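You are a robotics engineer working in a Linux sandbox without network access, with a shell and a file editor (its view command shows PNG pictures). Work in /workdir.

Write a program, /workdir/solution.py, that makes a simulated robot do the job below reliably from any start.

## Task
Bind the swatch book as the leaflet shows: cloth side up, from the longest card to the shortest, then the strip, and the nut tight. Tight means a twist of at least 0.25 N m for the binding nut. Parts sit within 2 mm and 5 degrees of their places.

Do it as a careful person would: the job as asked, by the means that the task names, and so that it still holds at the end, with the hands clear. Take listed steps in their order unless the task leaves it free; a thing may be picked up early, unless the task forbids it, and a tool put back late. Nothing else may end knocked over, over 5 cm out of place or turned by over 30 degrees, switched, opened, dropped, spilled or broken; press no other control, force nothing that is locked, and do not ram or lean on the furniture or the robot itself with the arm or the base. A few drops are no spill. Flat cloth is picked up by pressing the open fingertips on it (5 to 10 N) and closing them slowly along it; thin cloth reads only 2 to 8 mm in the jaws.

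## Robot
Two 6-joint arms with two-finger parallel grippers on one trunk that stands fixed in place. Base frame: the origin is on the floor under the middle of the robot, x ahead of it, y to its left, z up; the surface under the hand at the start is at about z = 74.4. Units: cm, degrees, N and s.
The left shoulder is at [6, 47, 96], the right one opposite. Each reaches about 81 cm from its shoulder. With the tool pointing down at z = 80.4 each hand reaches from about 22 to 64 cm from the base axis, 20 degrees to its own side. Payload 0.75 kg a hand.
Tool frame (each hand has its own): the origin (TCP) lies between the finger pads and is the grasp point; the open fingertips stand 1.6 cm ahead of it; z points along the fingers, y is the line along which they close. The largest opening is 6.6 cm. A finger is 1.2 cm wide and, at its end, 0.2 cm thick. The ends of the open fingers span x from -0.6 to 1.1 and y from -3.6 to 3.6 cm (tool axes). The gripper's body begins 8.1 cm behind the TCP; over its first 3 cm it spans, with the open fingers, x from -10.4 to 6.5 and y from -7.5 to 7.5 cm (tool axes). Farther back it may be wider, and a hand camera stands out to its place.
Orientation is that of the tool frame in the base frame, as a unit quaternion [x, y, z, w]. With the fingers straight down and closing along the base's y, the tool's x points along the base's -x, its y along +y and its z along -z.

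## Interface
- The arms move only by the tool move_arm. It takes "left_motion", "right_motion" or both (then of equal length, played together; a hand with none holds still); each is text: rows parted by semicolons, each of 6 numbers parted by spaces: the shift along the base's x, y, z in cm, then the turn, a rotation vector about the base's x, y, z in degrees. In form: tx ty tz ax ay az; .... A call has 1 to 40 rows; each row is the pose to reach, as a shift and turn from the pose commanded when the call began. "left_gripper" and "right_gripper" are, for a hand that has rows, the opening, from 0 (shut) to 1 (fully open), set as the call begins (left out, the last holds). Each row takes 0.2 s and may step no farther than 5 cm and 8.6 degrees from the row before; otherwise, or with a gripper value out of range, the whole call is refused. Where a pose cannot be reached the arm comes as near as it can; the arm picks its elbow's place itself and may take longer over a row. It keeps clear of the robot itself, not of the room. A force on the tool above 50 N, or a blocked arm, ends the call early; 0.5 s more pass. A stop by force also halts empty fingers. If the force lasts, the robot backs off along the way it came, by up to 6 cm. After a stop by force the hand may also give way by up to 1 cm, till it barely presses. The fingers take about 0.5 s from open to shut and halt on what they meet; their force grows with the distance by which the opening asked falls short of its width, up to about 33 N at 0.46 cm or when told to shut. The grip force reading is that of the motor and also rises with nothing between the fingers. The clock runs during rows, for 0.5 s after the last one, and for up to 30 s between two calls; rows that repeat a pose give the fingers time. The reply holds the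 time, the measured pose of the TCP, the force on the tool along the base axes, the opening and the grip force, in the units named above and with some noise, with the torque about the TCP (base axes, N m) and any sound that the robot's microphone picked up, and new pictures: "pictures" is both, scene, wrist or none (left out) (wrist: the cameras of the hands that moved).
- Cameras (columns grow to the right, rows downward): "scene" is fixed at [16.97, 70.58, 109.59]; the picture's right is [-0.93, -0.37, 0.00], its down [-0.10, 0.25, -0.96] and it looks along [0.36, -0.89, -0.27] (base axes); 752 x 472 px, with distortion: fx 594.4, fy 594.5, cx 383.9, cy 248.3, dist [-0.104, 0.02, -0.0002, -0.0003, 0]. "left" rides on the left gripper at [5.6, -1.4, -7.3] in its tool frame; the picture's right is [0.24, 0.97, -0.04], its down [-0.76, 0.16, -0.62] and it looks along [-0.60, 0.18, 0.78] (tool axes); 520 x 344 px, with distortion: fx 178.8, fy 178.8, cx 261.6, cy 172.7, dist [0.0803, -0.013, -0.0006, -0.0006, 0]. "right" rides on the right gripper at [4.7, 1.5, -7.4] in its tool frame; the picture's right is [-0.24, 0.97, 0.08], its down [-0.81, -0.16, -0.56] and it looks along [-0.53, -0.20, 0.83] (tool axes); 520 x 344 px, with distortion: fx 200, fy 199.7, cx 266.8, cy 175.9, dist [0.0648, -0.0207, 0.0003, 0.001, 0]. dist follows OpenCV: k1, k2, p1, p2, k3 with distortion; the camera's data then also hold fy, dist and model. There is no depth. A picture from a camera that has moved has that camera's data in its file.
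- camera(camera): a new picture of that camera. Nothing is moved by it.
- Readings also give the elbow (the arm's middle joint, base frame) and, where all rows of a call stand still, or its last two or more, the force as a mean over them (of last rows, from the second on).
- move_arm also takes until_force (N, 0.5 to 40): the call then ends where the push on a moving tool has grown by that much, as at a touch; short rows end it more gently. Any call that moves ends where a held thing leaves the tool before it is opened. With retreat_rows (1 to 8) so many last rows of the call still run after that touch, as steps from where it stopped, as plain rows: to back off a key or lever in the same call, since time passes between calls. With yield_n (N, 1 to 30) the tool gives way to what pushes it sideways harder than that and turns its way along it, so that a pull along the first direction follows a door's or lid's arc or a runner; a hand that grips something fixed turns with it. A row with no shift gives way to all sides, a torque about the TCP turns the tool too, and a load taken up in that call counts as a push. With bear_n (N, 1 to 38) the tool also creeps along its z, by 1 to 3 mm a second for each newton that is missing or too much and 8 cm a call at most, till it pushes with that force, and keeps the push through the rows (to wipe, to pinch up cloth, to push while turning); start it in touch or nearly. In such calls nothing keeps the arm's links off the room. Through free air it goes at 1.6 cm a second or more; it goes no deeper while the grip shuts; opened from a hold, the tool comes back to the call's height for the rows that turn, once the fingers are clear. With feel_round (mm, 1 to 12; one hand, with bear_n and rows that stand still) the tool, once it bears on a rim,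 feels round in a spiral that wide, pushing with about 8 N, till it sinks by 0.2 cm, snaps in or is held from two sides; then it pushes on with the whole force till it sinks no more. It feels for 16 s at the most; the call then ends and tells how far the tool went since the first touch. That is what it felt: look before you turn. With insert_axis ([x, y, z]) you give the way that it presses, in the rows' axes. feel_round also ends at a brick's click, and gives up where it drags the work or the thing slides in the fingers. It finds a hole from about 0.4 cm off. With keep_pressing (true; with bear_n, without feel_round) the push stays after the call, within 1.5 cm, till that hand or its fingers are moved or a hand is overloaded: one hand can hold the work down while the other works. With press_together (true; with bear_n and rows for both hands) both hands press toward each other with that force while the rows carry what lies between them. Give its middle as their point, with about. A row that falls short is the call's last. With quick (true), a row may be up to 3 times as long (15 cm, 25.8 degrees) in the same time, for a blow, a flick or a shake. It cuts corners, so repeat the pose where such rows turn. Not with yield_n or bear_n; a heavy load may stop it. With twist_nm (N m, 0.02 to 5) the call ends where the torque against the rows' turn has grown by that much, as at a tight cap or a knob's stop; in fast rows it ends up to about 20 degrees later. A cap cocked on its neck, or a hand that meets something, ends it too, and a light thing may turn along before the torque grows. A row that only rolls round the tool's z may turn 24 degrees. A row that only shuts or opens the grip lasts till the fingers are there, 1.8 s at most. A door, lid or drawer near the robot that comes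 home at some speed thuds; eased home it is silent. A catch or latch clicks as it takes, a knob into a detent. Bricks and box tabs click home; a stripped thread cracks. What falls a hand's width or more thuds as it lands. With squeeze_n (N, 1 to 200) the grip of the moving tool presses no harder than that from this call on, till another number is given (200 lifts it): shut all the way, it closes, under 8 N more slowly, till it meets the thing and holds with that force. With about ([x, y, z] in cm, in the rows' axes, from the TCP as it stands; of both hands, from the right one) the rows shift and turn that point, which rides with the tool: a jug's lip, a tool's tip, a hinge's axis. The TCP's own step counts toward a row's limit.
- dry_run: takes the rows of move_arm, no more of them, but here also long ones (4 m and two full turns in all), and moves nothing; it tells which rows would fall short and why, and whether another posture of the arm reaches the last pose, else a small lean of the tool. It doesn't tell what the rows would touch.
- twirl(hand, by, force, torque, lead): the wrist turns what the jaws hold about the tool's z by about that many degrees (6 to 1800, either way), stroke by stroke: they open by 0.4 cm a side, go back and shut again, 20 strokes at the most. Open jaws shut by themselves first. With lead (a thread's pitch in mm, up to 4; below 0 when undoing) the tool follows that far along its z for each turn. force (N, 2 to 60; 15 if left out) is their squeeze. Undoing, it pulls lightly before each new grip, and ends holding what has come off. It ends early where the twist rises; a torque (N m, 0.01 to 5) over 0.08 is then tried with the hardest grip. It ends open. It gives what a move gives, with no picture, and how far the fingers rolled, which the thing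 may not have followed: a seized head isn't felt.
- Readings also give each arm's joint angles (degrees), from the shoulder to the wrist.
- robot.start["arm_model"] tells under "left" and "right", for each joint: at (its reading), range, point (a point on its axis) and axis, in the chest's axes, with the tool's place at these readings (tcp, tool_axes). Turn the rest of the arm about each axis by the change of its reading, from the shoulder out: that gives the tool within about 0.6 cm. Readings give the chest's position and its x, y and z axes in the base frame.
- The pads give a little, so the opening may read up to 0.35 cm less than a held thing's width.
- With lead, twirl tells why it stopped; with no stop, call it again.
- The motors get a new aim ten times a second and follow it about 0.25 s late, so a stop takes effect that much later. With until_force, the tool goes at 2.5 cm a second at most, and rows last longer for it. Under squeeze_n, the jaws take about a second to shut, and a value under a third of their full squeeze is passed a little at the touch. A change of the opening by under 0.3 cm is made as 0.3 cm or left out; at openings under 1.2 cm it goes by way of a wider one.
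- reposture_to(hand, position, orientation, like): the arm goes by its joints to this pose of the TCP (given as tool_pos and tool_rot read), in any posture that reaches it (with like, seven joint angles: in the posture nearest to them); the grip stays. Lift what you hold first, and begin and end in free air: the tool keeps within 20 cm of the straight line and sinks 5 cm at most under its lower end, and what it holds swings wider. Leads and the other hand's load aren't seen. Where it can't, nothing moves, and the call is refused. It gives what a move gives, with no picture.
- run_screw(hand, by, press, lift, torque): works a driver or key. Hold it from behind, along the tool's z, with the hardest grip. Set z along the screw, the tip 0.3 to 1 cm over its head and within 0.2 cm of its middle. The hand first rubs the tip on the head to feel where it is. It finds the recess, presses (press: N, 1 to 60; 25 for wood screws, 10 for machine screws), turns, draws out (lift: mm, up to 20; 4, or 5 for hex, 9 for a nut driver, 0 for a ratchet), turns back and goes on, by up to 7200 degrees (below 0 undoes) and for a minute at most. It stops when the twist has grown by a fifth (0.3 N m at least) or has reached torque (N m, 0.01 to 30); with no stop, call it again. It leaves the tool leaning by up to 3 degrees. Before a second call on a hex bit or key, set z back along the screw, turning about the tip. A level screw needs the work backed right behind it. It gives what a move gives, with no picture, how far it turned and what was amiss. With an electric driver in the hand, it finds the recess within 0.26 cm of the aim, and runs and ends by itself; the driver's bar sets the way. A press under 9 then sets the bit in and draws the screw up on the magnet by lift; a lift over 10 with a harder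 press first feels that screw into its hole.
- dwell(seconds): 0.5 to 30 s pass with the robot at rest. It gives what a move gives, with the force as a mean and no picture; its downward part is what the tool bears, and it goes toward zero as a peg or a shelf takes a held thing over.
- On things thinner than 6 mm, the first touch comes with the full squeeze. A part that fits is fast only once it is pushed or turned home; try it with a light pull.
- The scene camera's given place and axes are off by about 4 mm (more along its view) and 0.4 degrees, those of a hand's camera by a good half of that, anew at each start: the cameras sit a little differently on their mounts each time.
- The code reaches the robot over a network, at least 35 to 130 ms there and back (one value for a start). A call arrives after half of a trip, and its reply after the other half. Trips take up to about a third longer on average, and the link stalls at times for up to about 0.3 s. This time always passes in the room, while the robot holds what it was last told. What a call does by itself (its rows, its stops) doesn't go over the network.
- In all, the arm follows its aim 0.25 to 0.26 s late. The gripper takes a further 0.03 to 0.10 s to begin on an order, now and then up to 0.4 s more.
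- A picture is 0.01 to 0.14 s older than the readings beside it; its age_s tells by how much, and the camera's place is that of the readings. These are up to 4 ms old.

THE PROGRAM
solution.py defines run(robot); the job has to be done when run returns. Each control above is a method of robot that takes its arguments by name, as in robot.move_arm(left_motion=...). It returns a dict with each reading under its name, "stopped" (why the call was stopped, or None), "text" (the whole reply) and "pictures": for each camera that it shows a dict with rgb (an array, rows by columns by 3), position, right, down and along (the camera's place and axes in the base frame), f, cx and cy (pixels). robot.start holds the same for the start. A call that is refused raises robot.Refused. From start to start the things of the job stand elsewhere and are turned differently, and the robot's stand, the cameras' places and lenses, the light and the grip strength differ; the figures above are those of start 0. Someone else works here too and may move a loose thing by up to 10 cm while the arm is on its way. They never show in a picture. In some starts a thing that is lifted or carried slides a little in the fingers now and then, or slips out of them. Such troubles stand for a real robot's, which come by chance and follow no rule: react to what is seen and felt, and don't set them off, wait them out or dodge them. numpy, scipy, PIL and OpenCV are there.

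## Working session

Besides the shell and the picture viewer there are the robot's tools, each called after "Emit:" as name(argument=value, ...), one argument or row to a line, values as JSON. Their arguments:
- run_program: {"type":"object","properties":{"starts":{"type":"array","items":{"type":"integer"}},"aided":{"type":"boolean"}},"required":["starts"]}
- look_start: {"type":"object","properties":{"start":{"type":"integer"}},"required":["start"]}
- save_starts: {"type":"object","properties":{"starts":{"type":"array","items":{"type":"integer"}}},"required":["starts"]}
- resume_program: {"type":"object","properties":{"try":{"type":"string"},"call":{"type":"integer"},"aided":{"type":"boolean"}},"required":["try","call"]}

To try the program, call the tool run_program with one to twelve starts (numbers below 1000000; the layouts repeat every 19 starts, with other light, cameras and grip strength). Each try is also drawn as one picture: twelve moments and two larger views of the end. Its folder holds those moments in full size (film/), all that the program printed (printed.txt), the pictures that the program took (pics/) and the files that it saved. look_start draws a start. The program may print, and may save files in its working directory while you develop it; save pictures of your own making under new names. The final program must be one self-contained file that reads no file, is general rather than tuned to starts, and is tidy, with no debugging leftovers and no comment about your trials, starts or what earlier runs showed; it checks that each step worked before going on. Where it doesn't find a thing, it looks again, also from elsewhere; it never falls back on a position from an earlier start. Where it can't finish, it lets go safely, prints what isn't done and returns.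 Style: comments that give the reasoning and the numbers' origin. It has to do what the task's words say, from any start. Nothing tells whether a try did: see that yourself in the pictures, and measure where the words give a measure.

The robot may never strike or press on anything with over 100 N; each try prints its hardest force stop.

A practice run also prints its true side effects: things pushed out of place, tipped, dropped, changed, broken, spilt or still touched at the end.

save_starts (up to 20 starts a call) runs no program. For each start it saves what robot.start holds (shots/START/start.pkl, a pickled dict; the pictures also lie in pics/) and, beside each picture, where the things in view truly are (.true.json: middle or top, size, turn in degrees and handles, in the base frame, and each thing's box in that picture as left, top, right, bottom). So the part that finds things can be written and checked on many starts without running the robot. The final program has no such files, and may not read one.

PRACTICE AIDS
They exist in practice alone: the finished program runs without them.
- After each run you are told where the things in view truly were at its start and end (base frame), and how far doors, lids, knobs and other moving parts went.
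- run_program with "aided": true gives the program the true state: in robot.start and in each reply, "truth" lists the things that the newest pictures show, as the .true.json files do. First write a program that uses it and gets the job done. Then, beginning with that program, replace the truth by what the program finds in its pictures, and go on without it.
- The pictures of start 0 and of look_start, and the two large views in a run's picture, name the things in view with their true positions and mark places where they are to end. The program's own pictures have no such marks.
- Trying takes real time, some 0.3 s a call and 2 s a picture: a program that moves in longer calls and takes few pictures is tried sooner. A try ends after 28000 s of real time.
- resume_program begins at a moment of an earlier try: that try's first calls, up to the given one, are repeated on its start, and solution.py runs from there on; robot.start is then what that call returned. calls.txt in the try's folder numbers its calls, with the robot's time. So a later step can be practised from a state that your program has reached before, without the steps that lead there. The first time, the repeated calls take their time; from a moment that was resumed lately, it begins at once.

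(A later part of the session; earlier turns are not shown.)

```bash
cd /workdir && ls dev src runs | head -150 && cat dev/mk.sh dev/final.sh dev/sum.sh
```

```text
dev:
a10.py
a11.py
a12.py
a13.py
a14.py
a15.py
a16.py
a17.py
a18.py
a19.py
a20.py
a21.py
a22.py
a23.py
a3.py
a40.py
a41.py
a42.py
a43.py
a44.py
a45.py
a5.py
a50.py
a51.py
a52.py
a53.py
a54.py
a55.py
a56.py
a57.py
a5b.py
a6.py
a60.py
a61.py
a62.py
a63.py
a64.py
a65.py
a65b.py
a66.py
a67.py
a7.py
a8.py
a9.py
an.py
b1.py
b2.py
b3.py
b4.py
b5.py
b6.py
base0.py
d001.jpg
d002.jpg
d003.jpg
dbg.py
e0.py
e1.py
e10.py
e11.py
e12.py
e13.py
e14.py
e15.py
e16.py
e2.py
e3.py
e4.py
e5.py
e6.py
e7.py
e8.py
e9.py
ed.py
ev.py
final.sh
kin0.py
lay.py
lg.py
lg2.py
m.py
mk.sh
mont.py
off.py
old_refit.py
p6_old.py
plot.py
pm.py
pp.py
rec.py
res.py
rp.py
st014.py
sum.sh
sv.py
t1.py
t2.py
t2b.py
t3.py
t_find.py
t_loc.py
t_mem.py
t_plan.py
t_right.py
two.sh
v0.py
x1.py
x2.py
x3.py

runs:
002_start0
003_start0
003_start1
004_start0
005_start0
005_start3
005_start7
006_start19
006_start22
006_start26
006_start32
007_start3
008_start3
009_start9
010_start13
011_start13
012_start13
013_start13
014_start32
015_start32
016_start32
017_start32
018_start32
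019_start32
020_start32
021_start38
021_start39
021_start40
021_start41
021_start42
021_start43
021_start44
021_start45
021_start46
021_start47
022_start48
022_start49
022_start50
cd /workdir; cat src/p*.py dev/dbg.py "$@" dev/rec.py > solution.py
cd /workdir; cat src/p*.py | grep -v '#DBG$' > final.py; awk 'length>120{print "long line "FNR}' final.py; python3 -c "
import ast,builtins
t=ast.parse(open('final.py').read())
st={n.id for n in ast.walk(t) if isinstance(n,ast.Name) and isinstance(n.ctx,ast.Store)}|{n.name for n in ast.walk(t) if isinstance(n,(ast.FunctionDef,ast.ClassDef))}|{n.arg for n in ast.walk(t) if isinstance(n,ast.arg)}|{(a.asname or a.name) for n in ast.walk(t) if isinstance(n,(ast.Import,ast.ImportFrom)) for a in n.names}|{n.name for n in ast.walk(t) if isinstance(n,ast.ExceptHandler) and n.name}
ld={n.id for n in ast.walk(t) if isinstance(n,ast.Name) and isinstance(n.ctx,ast.Load)}
at={n.attr for n in ast.walk(t) if isinstance(n,ast.Attribute) and isinstance(n.ctx,ast.Load)}
print('undefined',ld-st-set(dir(builtins)),'unused',st-ld-at)
for f in ast.walk(t):
    if isinstance(f,ast.FunctionDef):
        s={n.id for n in ast.walk(f) if isinstance(n,ast.Name) and isinstance(n.ctx,ast.Store)}|{a.arg for a in f.args.args}; l={n.id for n in ast.walk(f) if isinstance(n,ast.Name) and isinstance(n.ctx,ast.Load)}
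        if s-l-{'_','self'}: print(f.name,'unused',s-l-{'_','self'})
"; wc -l final.py
# sum.sh RUN : one-line-per-part digest
for d in /workdir/runs/$1*; do echo "== $(basename $d)"; awk '
/ leg /{printf "\n%s %s %s", $1,$2,$3; if($1=="card")printf " %s",$4; lo=1}
/^ (track|hand|inspect)/{v=($1=="hand")?$(NF-1):$NF; if(v<.62) printf " {%s %s}",($1=="track"?$2:$1),v}
/^ hidden/{printf " H"} /^ peck/{printf " p"} /^ pull/{printf " pull"} /^ down/{if($3>.4)printf " STUCK"}
/^ seat/{gsub(/[][]/,""); printf " z%s",$4} /^hold/{printf "\nhold %s",$2} /^ press/{printf " pr"} /^ settled/{printf "S"} /^ spin/{printf "."} /^ twists/{printf "T"; t2=t1; t1=$0}
/^ nut over/{printf "\n%s\n%s\n%s",t2,t1,$0} /^(Trying|search|Stopped)/{printf "\n  !%s",substr($0,1,90)} /^call/{printf " @%s",$2} END{print ""}' $d/log.txt | sed 's/ leg//' | awk 'BEGIN{ORS=""} /^(card|strip|nut|back|hold)/{print " | " $0; next} NF{print "\n" $0} END{print "\n"}'; done
```

```bash
cd /workdir && sh dev/final.sh && sh dev/mk.sh && cat src/p7.py
```

```text
undefined set() unused {'_'}
1870 final.py


# ---------------------------------------------------------------------------------------------------------------------
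# The job

# Poses (x, y, z, turn, lean) from which the left hand sees its half of the reach; the right hand's are mirrored. The
# last three are lower and turned, which tells the errors of the wrist's joints apart.
SURVEY = ((26, 36, 96, 0, 0), (40, 38, 96, 0, 0), (49, 26, 96, 0, 12), (46, 10, 95, -15, 15), (36, 0, 94, 0, 0),
          (24, 10, 94, 0, 0), (38, 14, 88, 60, 15), (36, 18, 88, -80, -15), (40, 20, 89, -160, 0))
SQUEEZE = 20  # enough to carry the longest card level by its head
# Twists of the nut: clear of the torque's noise of 0.04; what the task asks for; and that with half as much to spare.
SNUG, TIGHT, FIRM = .12, .25, .38
LONG, SHORT = 120 * DEG, 30 * DEG  # strokes for a loose nut and for a snug one
HOLD_FORCE = 14  # FIRM needs 2.6 N of friction at the tail: a push of 9 N with poor pads, and 5 N lost in the joints


class Job:
    def __init__(self, robot):
        self.robot = robot
        self.arms = [Arm(robot, name) for name in ('right', 'left')]
        self.arm = self.arms[0]  # the one at work
        self.back, self.table = None, None
        self.loose = {}  # the parts not yet on the book, by name
        self.undone = ORDER + ['tightening']
        # Of the nut: whether its last stroke met a twist, the torques while it ran freely, and the twists after that.
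        self.snug, self.frictions, self.twists = False, [], []

    # Moving about

    @staticmethod
    def parked(arm):
        return at(24, 34 * arm.side, 96) @ DOWN

    def rise(self, arm, height=8):
        """Bring the fingertips to a height over the table. At 8 cm a sagging card still clears the post."""
        gap = self.table.z + height + TIP - arm.tool[2, 3] if self.table else 0
        if gap > 1:
            arm.move(at(z=gap) @ arm.tool, step=1.5)

    def travel(self, arm, goal, height=8, **options):
        """Go over everything on the table to a pose."""
        self.rise(arm, height)
        gap = max(self.table.z + height + TIP - goal[2, 3], 0)
        arm.swing(at(z=gap) @ goal, **options)
        if gap:
            arm.move(goal)

    def park(self, arm):
        if norm((arm.tool - self.parked(arm))[:3, 3]) > 3:
            self.rise(arm)
            arm.swing(self.parked(arm))

    def use(self, arm):
        """One arm works at a time; the other waits aside."""
        self.park(self.other(arm))
        self.arm = arm

    def other(self, arm):
        return self.arms[arm is self.arms[0]]

    # Looking

    def survey(self, shift=0.):
        """Pictures of the whole table. A shift gives other points of view."""
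        views = []
        for arm in self.arms:
            self.use(arm)
            self.rise(arm)
            for x, y, z, yaw, lean in SURVEY:
                arm.move(at(x + shift, (y - shift) * arm.side, z, yaw * arm.side * DEG) @ pitch(-lean * DEG) @ DOWN,
                         opening=OPENING)
                views.append(arm.look())
        return views

    def set_up(self):
        """Calibrate the arms on the scene itself, then find the parts and the room on the table."""
        views = [View(arm, self.robot.start['pictures'][arm.name]) for arm in self.arms]
        for arm in self.arms:
            arm.reposture(self.parked(arm))
        views += self.survey()
        for arm in self.arms:
            find_fingers(arm, [v for v in views if v.arm is arm])
        # Most features are on the cards and their rests, so that is the median height.
        z = np.median(calibrate(self.arms, views, match_views(views, TABLE_GUESS + REST))[:, 2])
        for arm in self.arms:
            balance_colours(arm, [v for v in views if v.arm is arm], z - REST - THICK['card'])
        for shift in (0, 3, -3):
            views += self.survey(shift) if shift else []
            self.back = find_back(views, z - REST)
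            found = find_parts(views, z, self.back.scale) if self.back else {}
            if len(found) == len(ORDER):
                self.loose = {name: found[name] for name in ORDER}
                self.table = Table(views, self.back, self.others(self.back))
                learn_colours(self.others(None), views)
                return
        raise Hopeless('not all parts were found')

    def others(self, part):
        return [other for other in [self.back, *self.loose.values()] if other is not part]

    def track(self, part, view):
        """Bring a lying part's pose up to date, unless it is hidden. One picture tells little about its height."""
        if part is self.back:
            part.T = at(z=self.table.z + part.thick - part.T[2, 3]) @ part.T
        if view.sees(apply(part.T, part.edges(apply(inv(part.T), view.eye))[:, :3])).mean() < .12:
            print('  hidden', part.name)  #DBG
            return
        T, share = refit(part, part.T, [view], LYING)
        print('  track', part.name, six(inv(part.T) @ T)[[0, 1, 2, 5]], '%.2f' % share)  #DBG
        # What is found far from a loose part's place may be its neighbour, if their rest was moved.
        if share < FOUND or part is not self.back and norm((T - part.T)[:3, 3]) > 1.2:
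            snap(part.name + ' lost', view, [part])  #DBG
            raise Lost(part)
        part.T = squared(T)

    def in_hand(self, part):
        """Measure how the part sits in the fingers. Returns the view, with what the part hides ruled out."""
        view = self.arm.look()
        # Between the pads it can slide along x and z and swing about y. The nut is too small to show a tilt.
        spread = [.2, .1, .2, .002, .002, 1e-4] if part.kind == 'nut' else [.3, .1, .2, .02, .1, .03]
        T, share = refit(part, view.tool @ part.held, [view], spread, view.tool @ at(PAD, 0, 1))
        print('  hand', six(inv(view.tool @ part.held) @ T), '%.2f' % share, self.arm.width)  #DBG
        if share < FOUND:
            snap(part.name + ' not in hand', view, [part])  #DBG
            raise Failed('the %s is not seen in the hand' % part.name)
        part.T, part.held = T, inv(view.tool) @ T
        view.hide(part.corners(), 4)
        return view

    def look_round(self, point):
        """Pictures of a place from four sides, as near to that as the better placed arm gets."""
        arm = min(self.arms, key=lambda a: norm(a.shoulder - point) - 6 * (a is self.arm))
        self.use(arm)
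        outward = point - arm.shoulder
        centre = at(*point[:2], self.table.z + 14, np.arctan2(outward[1], outward[0]) + 40 * DEG * arm.side)
        views = []
        for x, y in ((-7, -6), (-7, 6), (0, 5), (0, -5)):
            self.travel(arm, centre @ at(x, y) @ pitch(-12 * DEG) @ DOWN, 12, opening=OPENING)  # over the platform
            views.append(arm.look())
        return views

    def perches(self, part):
        """Poses of a part that has fallen onto the post: seated, or caught by the side pins with its tail down."""
        back = self.back
        gap = (POST_HEIGHT - CATCH if part.kind == 'nut' else PIN_HEIGHT) * back.scale - back.stack
        tilt = np.arctan(gap / part.tail) * (part.kind == 'card')
        seat = back.T @ at(z=back.stack + part.thick)
        return [seat] + [seat @ at(z=gap, yaw=yaw * DEG) @ pitch(tilt) for yaw in range(-60, 61, 10)]

    def locate(self, views):
        """Bring all poses up to date. Returns the parts that these views don't show."""
        missing, seen = self.others(None), None
        for anywhere in (False, True):
            for part in missing[:]:
                taken = [other.T for other in self.loose.values() if other not in missing]
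                if not anywhere:
                    guesses = [part.T] + (faces(part, part.T) if part.kind == 'nut' else [])
                    T = best_match(part, guesses, views, taken, .65)
                elif part is self.back:
                    T = find_book(part, views, self.table.z + part.thick)
                else:
                    seen = seen or all_sightings(views, self.table.z + REST, part.scale)
                    guesses = [part.T] + self.perches(part) + sighted_poses(part, seen, views, taken)
                    guesses += rolled_poses(part, views, self.table.z) if part.kind == 'nut' else []
                    T = best_match(part, guesses, views, taken, .5)
                if anywhere: print('search', part.name, T is not None and six(T), '%.2f' % getattr(part, 'share', 0))  #DBG
                if T is not None:
                    part.T = T
                    missing.remove(part)
                    if anywhere: snap(part.name + ' found', nearest_views(views, T[:3, 3])[0], [part])  #DBG
        return missing

    def search(self, part):
        """After a mishap, find a part and all else anew: a rest may have been moved with all that lies on it."""
        views = self.look_round(part.T[:3, 3])
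        for shift in (0, 3, -3):
            views += self.survey(shift)
            missing = self.locate(views)
            if part not in missing and self.back not in missing:
                self.table.update(views, self.back, self.others(self.back))
                return
        raise Hopeless('the %s is nowhere to be seen' % missing[0].name)

    # Handling

    def floor(self, part, points):
        """The height of what lies under a part at these points."""
        bottom = part.corners()[:, 2].min()
        tops = [bottom if bottom < self.table.z + .3 else self.table.z]
        under = [(other, other.T) for other in self.others(part)]
        under += [(layer, self.back.T @ at(z=layer.height)) for layer in self.back.layers]
        return max(tops + [T[2, 3] for other, T in under
                           if other.gap(points, T).min() < .5 and T[2, 3] < part.T[2, 3] - .2])

    def pick(self, part, G):
        """Come down on a part in steps, measuring it anew at each, and shut the fingers on it."""
        arm, (width, opening) = self.arm, span(part, G)
        self.travel(arm, at(z=6) @ part.T @ G, opening=opening)
        for height in (3, 1.9 if part is self.back else 1.4):
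            self.track(part, arm.look())
            arm.move(at(z=height) @ part.T @ G)
        self.track(part, arm.look())
        snap(part.name + ' hover', View(arm, arm.reply['pictures'][arm.name]), [part])  #DBG
        # Where a card lies flat on something, the fingertips stop just over that and then press on it lightly.
        goal = part.T @ G
        tips = fingertips(goal, width)
        lack = max(self.floor(part, tips) - tips[:, 2].min() - .15, 0) * (part.kind == 'card')
        goal = at(z=lack) @ goal
        arm.settle(at(z=.35) @ goal, (.2, .1, .2), 3)
        arm.move(goal, step=1, learn=False)
        print('  err', six(inv(goal) @ arm.tool)[:3], arm.reply[arm.name + '_force'], 'lack %.2f' % lack)  #DBG
        if arm.tool[2, 3] > goal[2, 3] + .45:  # more than the arm ever trails in free air
            part.snags += list(fingertips(goal, opening))
            raise Failed('the fingers did not get down beside the ' + part.name)
        arm.grip(0, 6, squeeze_n=SQUEEZE)
        if not width - .4 < arm.width < width + .3:  # the pads give by up to 0.35 cm
            part.snags += list(fingertips(goal, opening)[:1])
            raise Failed('the fingers missed the ' + part.name)
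        part.held = inv(arm.tool) @ part.T

    def lift(self, part):
        self.arm.move(at(z=5) @ self.arm.tool, step=1.5)
        self.in_hand(part)
        snap(part.name + ' lifted', View(self.arm, self.arm.reply['pictures'][self.arm.name]), [part])  #DBG

    def let_go(self, part):
        self.arm.grip(self.arm.width + .9)
        part.held = None
        self.arm.move(at(z=5) @ self.arm.tool, step=1.5)

    def lay(self, part, T):
        """Put a held part down on the table. Unseen in the hand, it is taken to sit as it last did."""
        arm = self.arm
        self.travel(arm, at(z=5) @ T @ inv(part.held), 12 if part is self.back else 8)  # the back's tail hangs low
        with suppress(Failed):
            self.in_hand(part)
        goal = T @ inv(part.held)
        goal = at(z=max(self.table.z - fingertips(goal, arm.width)[:, 2].min(), 0)) @ goal
        arm.move(at(z=1.5) @ goal)
        arm.move(at(z=.05) @ goal, step=.5, learn=False)
        part.T = at(*(arm.tool @ part.held - T)[:2, 3]) @ T
        self.let_go(part)

    def over_post(self, part, seat, z, x=0.):
        """The tool's pose that has the held part's underside z over the tip of the post."""
        return self.back.T @ at(x, 0, z) @ seat @ inv(part.held)

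    def above(self, part, seat):
        """How far the held part's underside is over the tip of the post."""
        return (inv(self.back.T @ seat) @ self.arm.tool @ part.held)[2, 3]

    def sight(self, part):
        """Measure the held part and the book in one picture, so that the camera's errors cancel."""
        self.track(self.back, self.in_hand(part))

    def thread(self, part, seat):
        """Peck at the post till the middle hole takes it. The soft arm bears a miss with under 10 N.

        Force readings are too coarse to feel a miss, but the height tells it. Before each peck the part is held 2 cm
        short of the post, where it doesn't hide the book's head.
        """
        arm = self.arm
        self.travel(arm, self.over_post(part, seat, 2.5, -4))
        self.sight(part)
        x, shifts = 0, cycle((0, .17, -.17))
        for _ in range(8):
            arm.move(self.over_post(part, seat, .9, -2))
            self.sight(part)
            arm.move(self.over_post(part, seat, .7, x))
            arm.settle(self.over_post(part, seat, .3, x), (.07, .07, .2), 4)
            for depth in (-.5, -.9):
                arm.move(self.over_post(part, seat, depth, x), step=.25, learn=False)
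                print('  peck', (inv(self.back.T @ seat) @ arm.tool @ part.held)[:3, 3], arm.reply[arm.name + '_force'])  #DBG
                if not -.5 < self.above(part, seat) < -.1:  # plainly on, or plainly not
                    break
            self.sight(part)
            snap(part.name + ' pecked', View(arm, arm.reply['pictures'][arm.name]), [part, self.back]); compare(self, part)  #DBG
            if self.nut_holds(part) if part.kind == 'nut' else self.on_post(part) and self.above(part, seat) < -.45:
                return
            # A miss that looks like a hit is the camera's error. It looks along the book, so try before and beyond.
            if norm(apply(inv(self.back.T), part.T[:3, 3])[:2] - (x, 0)) < .14:
                x = next(shifts)
            arm.move(at(z=.9 - self.above(part, seat)) @ arm.tool, learn=False)
        raise Failed('the %s did not go onto the post' % part.name)

    def nut_holds(self, nut):
        """Start the thread with a short turn and pull lightly: a nut that has caught takes the book's head along."""
        self.arm.roll(SHORT)
        arm, back, low = self.arm, self.back, self.arm.tool
        arm.move(at(z=1.2) @ low, step=.3, learn=False)
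< truncated lines 293-328 >
... is on the post and lies square on the layer under it. The nut is still to be run down."""
        off = inv(self.back.T @ at(z=self.back.stack + part.thick)) @ part.T
        turn, tilt = yaw_of(off), tilt_of(off)
        if part.kind == 'strip':
            # It fits either way round, and being narrow its tilt is measured only to some degrees.
            turn, tilt = wrap(2 * turn) / 2, tilt / 2
        print('  seat', six(off))  #DBG
        # The height may be off by the task's 2 mm and 2 mm of measuring.
        return self.on_post(part) and (part.kind == 'nut' or off[2, 3] < .4 and max(tilt, abs(turn)) < 5 * DEG)

    def inspect(self, part):
        """Measure the book and a part just put on it. Two pictures 5 cm apart give the heights."""
        arm, back = self.arm, self.back
        if part.kind == 'nut':
            self.travel(arm, at(z=5) @ self.round_nut(arm, part, 0) @ at(-3), opening=OPENING)
        views = [arm.look()]
        arm.move(at(-2, 4.5 * arm.side, 1) @ arm.tool)
        views.append(arm.look())
        tilt = .01 if part.kind == 'nut' else .1
        T, share = refit(part, part.T, views, [.3, .3, .3, tilt, tilt, tilt])
        print('  inspect %.2f' % share)  #DBG
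        if share < FOUND or not is_itself(part, T, views):
            raise Lost(part)
        part.T = T
        for view in views:
            view.hide(part.corners(), 3)
        T, share = refit(back, back.T, views, [.3, .3, .1, .004, .004, .05])
        snap(part.name + ' seat', views[0], [part, back])  #DBG
        if share < FOUND:
            raise Lost(back)
        back.T = level(T)
        compare(self, part)  #DBG

    def get_clear(self, part):
        """Free the hand: what it holds is left on the post if it is over the tip, and else put on the table."""
        arm, back = self.arm, self.back
        arm.grip(None)
        if part.held is not None:
            part.T = arm.tool @ part.held
            threaded = self.on_post(part) and self.above(part, seats(part, back)[0]) < -.2
            if threaded or arm.width < .15:
                part.held = None
        if part.held is None:
            arm.grip(max(arm.width + .9, 2))
        self.rise(arm, 10)
        # A stop leaves the aims uncertain.
        for each in self.arms:
            each.reposture(each.reading)
        if part.held is not None:
            self.put_down(part)

    def put_down(self, part):
        """Lay a held part on a near and roomy place."""
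        others = self.others(part)
        places = self.table.places(part, others)
        tools = places @ inv(part.held)
        costs = (self.arm.strain(tools) + self.table.crowding(tools, others)
                 + tightness(self.table.clearance(part, places, others)) + norm(places[:, :3, 3] - part.T[:3, 3]) / 30)
        self.lay(part, places[costs.argmin()])

    def take(self, part, place=None):
        """Plan a part's way to the post or to a place, and pick it up for the first leg of that way.

        Returns where on the table that leg ends, if it does, and else the number of the seat to make for.
        """
        others = self.others(part)
        for skews in ((0,), (0, SKEW, -SKEW)):  # the wider choice is slow to plan, and only for what lies far out
            routes = Routes(part, others, self.arms, self.table, skews)
            ending = ending_costs(routes, self.back) if place is None else routes.effort(place[None], [])
            cost, arm, G, via, goal = routes.best(ending, others)
            if cost < 3 * REGRASP:
                break
        print(part.name, 'leg %.1f' % cost, arm.name, six(G @ FLIP), via is not None and six(via), 'call', len(self.robot.log))  #DBG
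        if cost > UNREACHABLE:
            raise Failed('the %s is out of reach' % part.name)
        self.use(arm)
        self.pick(part, G)
        return via, goal

    def shift_book(self, place):
        """One leg of the back's way to its work place. Tells whether it is there."""
        via, _ = self.take(self.back, place)
        self.lift(self.back)
        self.lay(self.back, place if via is None else via)
        return via is None

    def tip_over(self, nut):
        """Turn a fallen nut toward upright and see how it lies then. The hand leans only on the spot."""
        nut.T = max(faces(nut, nut.T), key=lambda T: T[:3, 2] @ nut.T[:3, 2])
        arm, G, over, T = righting(nut, self.others(nut), self.arms, self.table)
        self.use(arm)
        self.pick(nut, G)
        self.lift(nut)
        self.travel(arm, at(z=8) @ over)
        self.lay(nut, T)
        self.search(nut)

    def add(self, part):
        """One leg of a part's way onto the book. Tells whether it is seated."""
        if part.kind == 'nut' and fallen(part.T):
            self.tip_over(part)
            return False
        if self.on_post(part) and self.seated(part):
            return True
        via, goal = self.take(part)
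        if self.on_post(part):  # it hangs there askew and needs only to be lowered
            seat = min(seats(part, self.back), key=lambda T: norm(rotvec(inv(self.back.T @ T) @ part.T)))
        else:
            self.lift(part)
            if via is not None:
                self.lay(part, via)
                return False
            seat = seats(part, self.back)[goal]
            self.thread(part, seat)
        if part.kind == 'nut':
            part.T = self.arm.tool @ part.held
        else:
            self.lower(part, seat)
            part.T = self.back.T @ at(0, 0, self.back.stack + part.thick, yaw_of(seat))
        self.let_go(part)
        self.inspect(part)
        return self.seated(part)

    def persist(self, part, step):
        """Repeat a step till it tells that it is through. After a mishap, find again whatever may have moved."""
        mishap = False
        for _ in range(12):
            try:
                if mishap:
                    self.get_clear(part)
                    self.search(part)
                    mishap = False
                if step(part):
                    return
            except (Failed, self.robot.Refused) as error:
                print('Trying again:', error)
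                tell(self.robot, 'swatch', 'binding'); print('call', len(self.robot.log))  #DBG
                mishap = True
        self.get_clear(part)
        raise Hopeless('the %s could not be dealt with' % part.name)

    # The nut

    def hold_book(self, helper):
        """Press the shut fingertips on the book's tail so that it can't turn with the nut."""
        options, costs = holds(self.back, self.back.T[None], helper, self.other(helper), self.table)
        H = options[costs.argmin()]
        print('hold %.1f' % costs.min(), six(H @ FLIP))  #DBG
        self.use(helper)
        self.travel(helper, at(z=4) @ self.back.T @ H, opening=0)
        self.track(self.back, helper.look())
        helper.settle(at(z=1) @ self.back.T @ H, (.2, .2, .2))
        for z in np.arange(-.4, -2, -.3):
            goal = at(z=z) @ self.back.T @ H
            helper.move(goal, step=.3, learn=False)
            print('  press', z, helper.tool[:3, 3] - goal[:3, 3], helper.reply[helper.name + '_force'])  #DBG
            if helper.reply[helper.name + '_force'][2] > HOLD_FORCE:
                break
        # The table would be 0.7 cm lower.
        if not -.25 < (helper.tool - self.back.T @ H)[2, 3] < .8:
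            raise Failed('the holding hand did not meet the book')

    def stroke_starts(self, arm, nut):
        """The rolls at which long and short strokes begin. Both keep the motor block away from the holding hand."""
        step = 15 * DEG
        rolls, long, short = np.arange(-11, 12) * step, round(LONG / step), round(SHORT / step)
        q = arm.joints_for(self.back.T @ at(z=nut.height) @ grasp(nut))
        tools = np.array([arm.true_pose(np.r_[q[:5], roll]) for roll in rolls])
        apart = norm(apply(tools, HAND)[:, :, None] - apply(self.other(arm).tool, HAND)).min((1, 2))
        merit = apart - self.table.crowding(tools, [])
        i = np.argmax([merit[i:i + long + 1].min() for i in range(len(rolls) - long)])
        # A tight nut rolls out between pads that slip, unless that way lies along the book, where it is held.
        across = np.abs(tools[:, :3, 1] @ self.back.T[:3, 0])
        j = np.argmax([min(*merit[min(i, j):max(i + long, j + short) + 1], 6) - 5 * across[j + short // 2]
                       for j in range(len(rolls) - short)])
        print('  rolls', rolls[[i, j]] / DEG, merit.round(), '%.2f' % across[j + 1])  #DBG
        return rolls[i], rolls[j]

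    def round_nut(self, arm, nut, roll):
        """The tool's pose with the fingers round the nut and the wrist at this roll."""
        T = self.back.T @ at(z=nut.height)
        return T @ grasp(nut, turn=arm.joints_for(T @ grasp(nut))[5] - roll)

    def grip_nut(self, arm, nut, roll):
        """Roll the open hand back, see that the book is still held, and take the nut with the hardest grip."""
        helper = self.other(arm)
        arm.roll(roll - arm.q[5])
        view = arm.look()
        view.hide(np.r_[apply(helper.tool, HAND), fingertips(helper.tool, 0)], 3)
        self.track(self.back, view)
        print('  holder', apply(inv(self.back.T) @ helper.tool, [PAD, 0, TIP]))  #DBG
        if abs(apply(inv(self.back.T) @ helper.tool, [PAD, 0, TIP])[1]) > HALF * self.back.scale - .2:
            raise Failed('the book slides from under the holding hand')
        # Strokes about one fixed axis centre a loose nut by themselves; a hand that followed it would walk the book
        # away. A snug nut is taken anew each time, with the middle of the pads.
        goal = self.round_nut(arm, nut, roll) @ at(-PAD / 2 * self.snug)
        nut.T = self.back.T @ at(z=nut.height); print('  off', apply(inv(goal), arm.tool[:3, 3]), six(self.back.T)[[0, 1, 5]]); (self.snug or not self.frictions) and snap('stroke', view, [self.back])  #DBG
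        if np.any(np.abs(apply(inv(goal), arm.tool[:3, 3])) > (.15 if self.snug else .45, .45, .25)):
            arm.settle(goal, (.12, .12, .12), 4)
            arm.relax()
            print('  settled', apply(inv(goal), arm.tool[:3, 3])); compare(self, nut)  #DBG
        arm.grip(0, 2, squeeze_n=200)
        if abs(arm.width - span(nut, FLIP)[0]) > .45:
            raise Failed('the fingers missed the nut')

    def spin(self, arm, nut):
        """A long stroke. Near the strip it goes by quarters. Returns the twist beyond the wrist's own friction."""
        steps = 1 if nut.height > self.back.stack + .4 else 4
        for _ in range(steps):
            self.frictions.append(arm.roll(LONG / steps))
            nut.height = max(nut.height - PITCH * LONG / steps / (2 * np.pi), self.back.stack)
            twist = self.frictions[-1] - np.median(self.frictions)
            if twist > SNUG:
                break
        print('  spin', np.array(self.frictions[-steps:]) - np.median(self.frictions), '%.2f' % np.median(self.frictions), arm.width)  #DBG
        return twist

    def wrench(self, arm):
        """A short stroke. Slipping pads catch and let go by turns, so its twist is that of its two best readings."""
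        twists = [0]
        for _ in range(6):
            twists.append(arm.roll(SHORT / 6) - np.median(self.frictions))
            twist = np.mean(sorted(twists)[-2:])
            if twist >= FIRM:
                break
        print('  twists', np.array(twists[1:]), arm.width, nut_angle(self.robot))  #DBG
        self.twists.append(twist)
        return twist

    def run_down(self, arm, nut):
        """Turn the nut clockwise, stroke by stroke, till it is tight."""
        (long, short), opening = self.stroke_starts(arm, nut), span(nut, FLIP)[1]
        arm.roll(long - arm.q[5])
        self.travel(arm, at(z=2.5) @ self.round_nut(arm, nut, long), opening=opening)
        # The thread has room for about 7 turns. The limits allow for several times the strokes that those take.
        while len(self.frictions) < 100 and len(self.twists) < 16:
            self.grip_nut(arm, nut, short if self.snug else long)
            self.snug = (self.wrench(arm) if self.snug else self.spin(arm, nut)) > SNUG
            arm.grip(opening, 1 + self.snug)
            if sum(twist >= FIRM for twist in self.twists) >= 2:
                return
            if sum(twist >= SNUG for twist in self.twists) >= 6:
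                break
        # The pads slip before the nut is firm. Brisk strokes get a little more out of its flats.
        for _ in range(4):
            self.grip_nut(arm, nut, short)
            arm.roll(SHORT)
            print('  twists brisk', arm.width, nut_angle(self.robot))  #DBG
            arm.grip(opening, 2)
        if sum(twist >= TIGHT for twist in self.twists) < 2:
            raise Hopeless('the nut does not get tight')

    def tighten(self, back):
        """Screw the nut down while the other hand holds the book. Tells whether it is seen to sit on the strip."""
        nut = back.layers[-1]
        arm = min(self.arms, key=lambda a: screwing_cost(back, back.T[None], a, self.other(a), self.table)[0])
        try:
            self.hold_book(self.other(arm))
            self.run_down(arm, nut)
        finally:
            arm.grip(span(nut, FLIP)[1])
            self.park(arm)
            self.use(arm)
        nut.T = back.T @ at(z=nut.height)
        self.inspect(nut)
        print('  nut over strip %.2f' % (nut.T[2, 3] - back.T[2, 3] - back.stack))  #DBG
        return self.on_post(nut) and nut.T[2, 3] < back.T[2, 3] + back.stack + .4

    def run(self):
        self.set_up()
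        back = self.back
        place = work_place(back, self.others(back), self.arms, self.table)
        if not np.allclose(place, back.T):
            self.persist(back, lambda _: self.shift_book(place))
        for name in ORDER:
            part = self.loose[name]
            part.height = part.thick + ((POST_HEIGHT - CATCH) * back.scale if name == 'nut' else back.stack)
            self.persist(part, self.add)
            back.layers.append(self.loose.pop(name))
            self.undone.remove(name)
        self.persist(back, self.tighten)

    def withdraw(self):
        """Put down whatever is still held and take both hands away."""
        for part in self.others(None):
            if part.held is not None:
                with suppress(Failed, self.robot.Refused):
                    self.get_clear(part)
        for arm in (self.arm, self.other(self.arm)):
            with suppress(Failed, self.robot.Refused):
                self.park(arm)


def run(robot):
    job = Job(robot)
    try:
        job.run()
        print('The swatch book is bound.')
    except Exception as error:  # whatever it was, the hands must still let go safely
        if not isinstance(error, (Hopeless, Failed, robot.Refused)): import traceback; print(traceback.format_exc())  #DBG
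        print('Stopped: %s. Not done: %s.' % (error, ', '.join(job.undone)))
    job.withdraw()
```

Emit:
run_program(
  starts=[89,78,92,93],
  aided=true,
)

```text
start 89: the program ran to its end; ended at 873 s after 598 calls; force stops 0; side effects: none; picture: runs/047_start89/film.png
truly, at the start (base frame, cm): swatch book back middle [41.9, -0.2, 76.6], turned 111.0 degrees; green satin swatch middle [53.2, 24.8, 76.3], turned 84.0 degrees; cream cotton swatch middle [43.5, -16.0, 76.3], turned 126.0 degrees; red satin swatch middle [55.2, 14.5, 76.3], turned 85.0 degrees; grey wool swatch middle [39.0, 15.9, 76.3], turned 92.0 degrees; purple lining swatch middle [57.3, -7.5, 76.3], turned 116.0 degrees; black crepe swatch middle [36.8, 25.4, 76.3], turned 102.0 degrees; binding strip middle [59.2, -17.6, 76.6], turned -147.0 degrees; binding nut middle [31.4, -16.5, 75.3], turned -176.0 degrees; card rest middle [47.5, 19.8, 75.4], turned -94.0 degrees; nozzle slider middle [34.7, 41.4, 76.0], turned -84.0 degrees; card rest middle [51.7, -16.4, 75.4], turned -60.0 degrees; jar lid middle [46.9, 44.7, 75.9], turned -44.0 degrees; chalk jar middle [42.5, 50.4, 77.1], turned -54.0 degrees; puffer bulb middle [53.0, 47.8, 77.5], turned -109.0 degrees; orange tray middle [43.0, -40.1, 75.9], turned -92.0 degrees
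truly, at the end (base frame, cm): swatch book back middle [43.4, -1.3, 76.6], turned 114.0 degrees; green satin swatch middle [43.2, -1.4, 75.3], turned 114.0 degrees; cream cotton swatch middle [42.3, -1.8, 75.5], turned 114.0 degrees; red satin swatch middle [41.4, -2.2, 75.8], turned 114.0 degrees; grey wool swatch middle [40.6, -2.5, 76.1], turned 114.0 degrees; purple lining swatch middle [39.7, -2.9, 76.4], turned 114.0 degrees; black crepe swatch middle [38.9, -3.3, 76.6], turned 113.0 degrees; binding strip middle [37.2, -4.0, 77.1], turned -67.0 degrees; binding nut middle [37.2, -4.1, 78.2], turned -81.0 degrees; nozzle slider middle [34.7, 41.4, 76.0], turned -84.0 degrees; orange tray middle [43.0, -40.1, 75.9], turned -92.0 degrees; chalk jar middle [42.5, 50.4, 77.1], turned -54.0 degrees; jar lid middle [46.9, 44.7, 75.9], turned -44.0 degrees; tension nut middle [38.7, -55.1, 75.3], turned -65.0 degrees; card rest middle [47.5, 19.8, 75.4], turned -94.0 degrees; puffer bulb middle [53.0, 47.8, 77.5], turned -109.0 degrees
VERDICT ok [] ['The swatch book is bound.']

start 78: the program ran to its end; ended at 869 s after 590 calls; force stops 0; side effects: none; picture: runs/047_start78/film.png
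truly, at the start (base frame, cm): swatch book back middle [47.7, 6.1, 75.8], turned -104.0 degrees; green satin swatch middle [47.1, 30.4, 75.6], turned 86.0 degrees; cream cotton swatch middle [34.3, -0.5, 75.6], turned -118.0 degrees; red satin swatch middle [48.5, 21.4, 75.6], turned -94.0 degrees; grey wool swatch middle [33.6, 22.6, 75.6], turned -91.0 degrees; purple lining swatch middle [48.6, -5.8, 75.6], turned 53.0 degrees; black crepe swatch middle [32.5, 31.9, 75.6], turned 94.0 degrees; binding strip middle [39.7, -11.6, 75.9], turned 0.0 degrees; binding nut middle [52.0, -18.3, 74.5], turned 145.0 degrees; card rest middle [41.6, 26.6, 74.6], turned -94.0 degrees; puffer bulb middle [54.4, 44.6, 76.8], turned -69.0 degrees; jar lid middle [44.6, 47.4, 75.0], turned -113.0 degrees; card rest middle [38.4, -7.3, 74.6], turned -110.0 degrees; chalk jar middle [48.8, 52.7, 76.3], turned -89.0 degrees; nozzle slider middle [37.4, 56.3, 75.2], turned -57.0 degrees; orange tray middle [36.4, -32.8, 75.1], turned -84.0 degrees
truly, at the end (base frame, cm): swatch book back middle [38.9, 7.5, 75.8], turned 70.0 degrees; green satin swatch middle [38.7, 7.9, 74.4], turned 72.0 degrees; cream cotton swatch middle [37.7, 8.2, 74.7], turned 72.0 degrees; red satin swatch middle [36.8, 8.4, 75.0], turned 72.0 degrees; grey wool swatch middle [35.9, 8.8, 75.3], turned 72.0 degrees; purple lining swatch middle [34.9, 9.1, 75.6], turned 72.0 degrees; black crepe swatch middle [34.0, 9.3, 75.9], turned 71.0 degrees; binding strip middle [32.2, 10.0, 76.4], turned -110.0 degrees; binding nut middle [32.2, 9.9, 77.5], turned 10.0 degrees; tension nut middle [23.2, -46.4, 74.5], turned -94.0 degrees; orange tray middle [36.4, -32.8, 75.1], turned -84.0 degrees; card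 rest middle [41.6, 26.6, 74.6], turned -94.0 degrees; jar lid middle [44.6, 47.4, 75.0], turned -113.0 degrees; bobbin winder middle [37.5, -56.5, 78.7], turned -48.0 degrees; chalk jar middle [48.8, 52.7, 76.3], turned -89.0 degrees; puffer bulb middle [54.4, 44.6, 76.8], turned -69.0 degrees
VERDICT ok [] ['The swatch book is bound.']

start 92: the program ran to its end; ended at 1338 s after 970 calls; force stops 0; side effects: none; picture: runs/047_start92/film.png
truly, at the start (base frame, cm): swatch book back middle [35.9, 1.1, 75.8], turned -93.0 degrees; green satin swatch middle [44.0, 22.1, 75.6], turned 74.0 degrees; cream cotton swatch middle [34.7, -11.8, 75.6], turned 92.0 degrees; red satin swatch middle [42.2, 12.3, 75.6], turned -110.0 degrees; grey wool swatch middle [28.8, 16.7, 75.6], turned 82.0 degrees; purple lining swatch middle [48.4, -10.4, 75.6], turned -83.0 degrees; black crepe swatch middle [30.0, 25.6, 75.6], turned -109.0 degrees; binding strip middle [48.3, -19.2, 75.9], turned 158.0 degrees; binding nut middle [44.7, -26.8, 74.5], turned -150.0 degrees; card rest middle [40.9, -15.9, 74.7], turned -85.0 degrees; card rest middle [37.7, 18.8, 74.7], turned -107.0 degrees; leaflet middle [66.7, -4.9, 87.7], turned -86.0 degrees; orange tray middle [41.4, -40.9, 75.2], turned -148.0 degrees
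truly, at the end (base frame, cm): swatch book back middle [30.4, 6.3, 75.8], turned 55.0 degrees; green satin swatch middle [30.2, 6.6, 74.5], turned 57.0 degrees; cream cotton swatch middle [29.4, 7.1, 74.7], turned 57.0 degrees; red satin swatch middle [28.6, 7.6, 75.0], turned 56.0 degrees; grey wool swatch middle [27.9, 8.2, 75.3], turned 56.0 degrees; purple lining swatch middle [27.0, 8.7, 75.6], turned 55.0 degrees; black crepe swatch middle [26.3, 9.2, 75.9], turned 55.0 degrees; binding strip middle [24.8, 10.3, 76.4], turned -125.0 degrees; binding nut middle [24.7, 10.2, 77.4], turned -29.0 degrees; orange tray middle [41.4, -40.9, 75.2], turned -148.0 degrees; card rest middle [37.7, 18.8, 74.7], turned -107.0 degrees; chalk jar middle [41.6, 49.5, 76.3], turned -86.0 degrees; tension nut middle [33.0, -56.1, 74.6], turned -32.0 degrees; card rest middle [40.9, -15.9, 74.7], turned -85.0 degrees; bobbin winder middle [40.7, -64.5, 78.6], turned -125.0 degrees
VERDICT ok ['the nut did not go onto the post'] ['The swatch book is bound.']

start 93: the program ran to its end; ended at 981 s after 666 calls; force stops 0; side effects: none; picture: runs/047_start93/film.png
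truly, at the start (base frame, cm): swatch book back middle [49.6, 4.2, 76.2], turned -87.0 degrees; green satin swatch middle [57.0, 24.0, 75.8], turned -97.0 degrees; cream cotton swatch middle [43.5, -6.4, 75.8], turned 85.0 degrees; red satin swatch middle [59.4, 15.4, 75.8], turned 91.0 degrees; grey wool swatch middle [43.5, 15.2, 75.8], turned 86.0 degrees; purple lining swatch middle [58.2, -9.0, 75.8], turned 86.0 degrees; black crepe swatch middle [41.4, 24.1, 75.8], turned 76.0 degrees; binding strip middle [51.4, -17.3, 76.0], turned -117.0 degrees; binding nut middle [55.3, -23.6, 74.7], turned 46.0 degrees; card rest middle [51.7, 19.5, 74.8], turned -89.0 degrees; card rest middle [48.9, -11.5, 74.8], turned -101.0 degrees; nozzle slider middle [40.4, 44.0, 75.2], turned -47.0 degrees; puffer bulb middle [58.7, 39.6, 76.7], turned -40.0 degrees; orange tray middle [47.0, -33.6, 75.3], turned -136.0 degrees; jar lid middle [54.8, 45.3, 75.1], turned -147.0 degrees
truly, at the end (base frame, cm): swatch book back middle [41.7, 3.0, 76.2], turned 103.0 degrees; green satin swatch middle [41.4, 2.6, 74.6], turned 101.0 degrees; cream cotton swatch middle [40.3, 2.5, 74.9], turned 101.0 degrees; red satin swatch middle [39.3, 2.3, 75.2], turned 101.0 degrees; grey wool swatch middle [38.2, 2.2, 75.6], turned 102.0 degrees; purple lining swatch middle [37.2, 1.9, 75.9], turned 102.0 degrees; black crepe swatch middle [36.1, 1.7, 76.2], turned 102.0 degrees; binding strip middle [34.1, 1.3, 76.8], turned -78.0 degrees; binding nut middle [34.1, 1.2, 78.0], turned 86.0 degrees; tension nut middle [31.9, -51.2, 74.7], turned -129.0 degrees; nozzle slider middle [40.4, 44.0, 75.2], turned -47.0 degrees; orange tray middle [47.0, -33.6, 75.3], turned -136.0 degrees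; card rest middle [51.7, 19.5, 74.8], turned -89.0 degrees; jar lid middle [54.8, 45.3, 75.1], turned -147.0 degrees; puffer bulb middle [58.7, 39.6, 76.7], turned -40.0 degrees; card rest middle [49.1, -11.7, 74.8], turned -100.0 degrees
VERDICT ok ['the nut is not where it was'] ['The swatch book is bound.']
```

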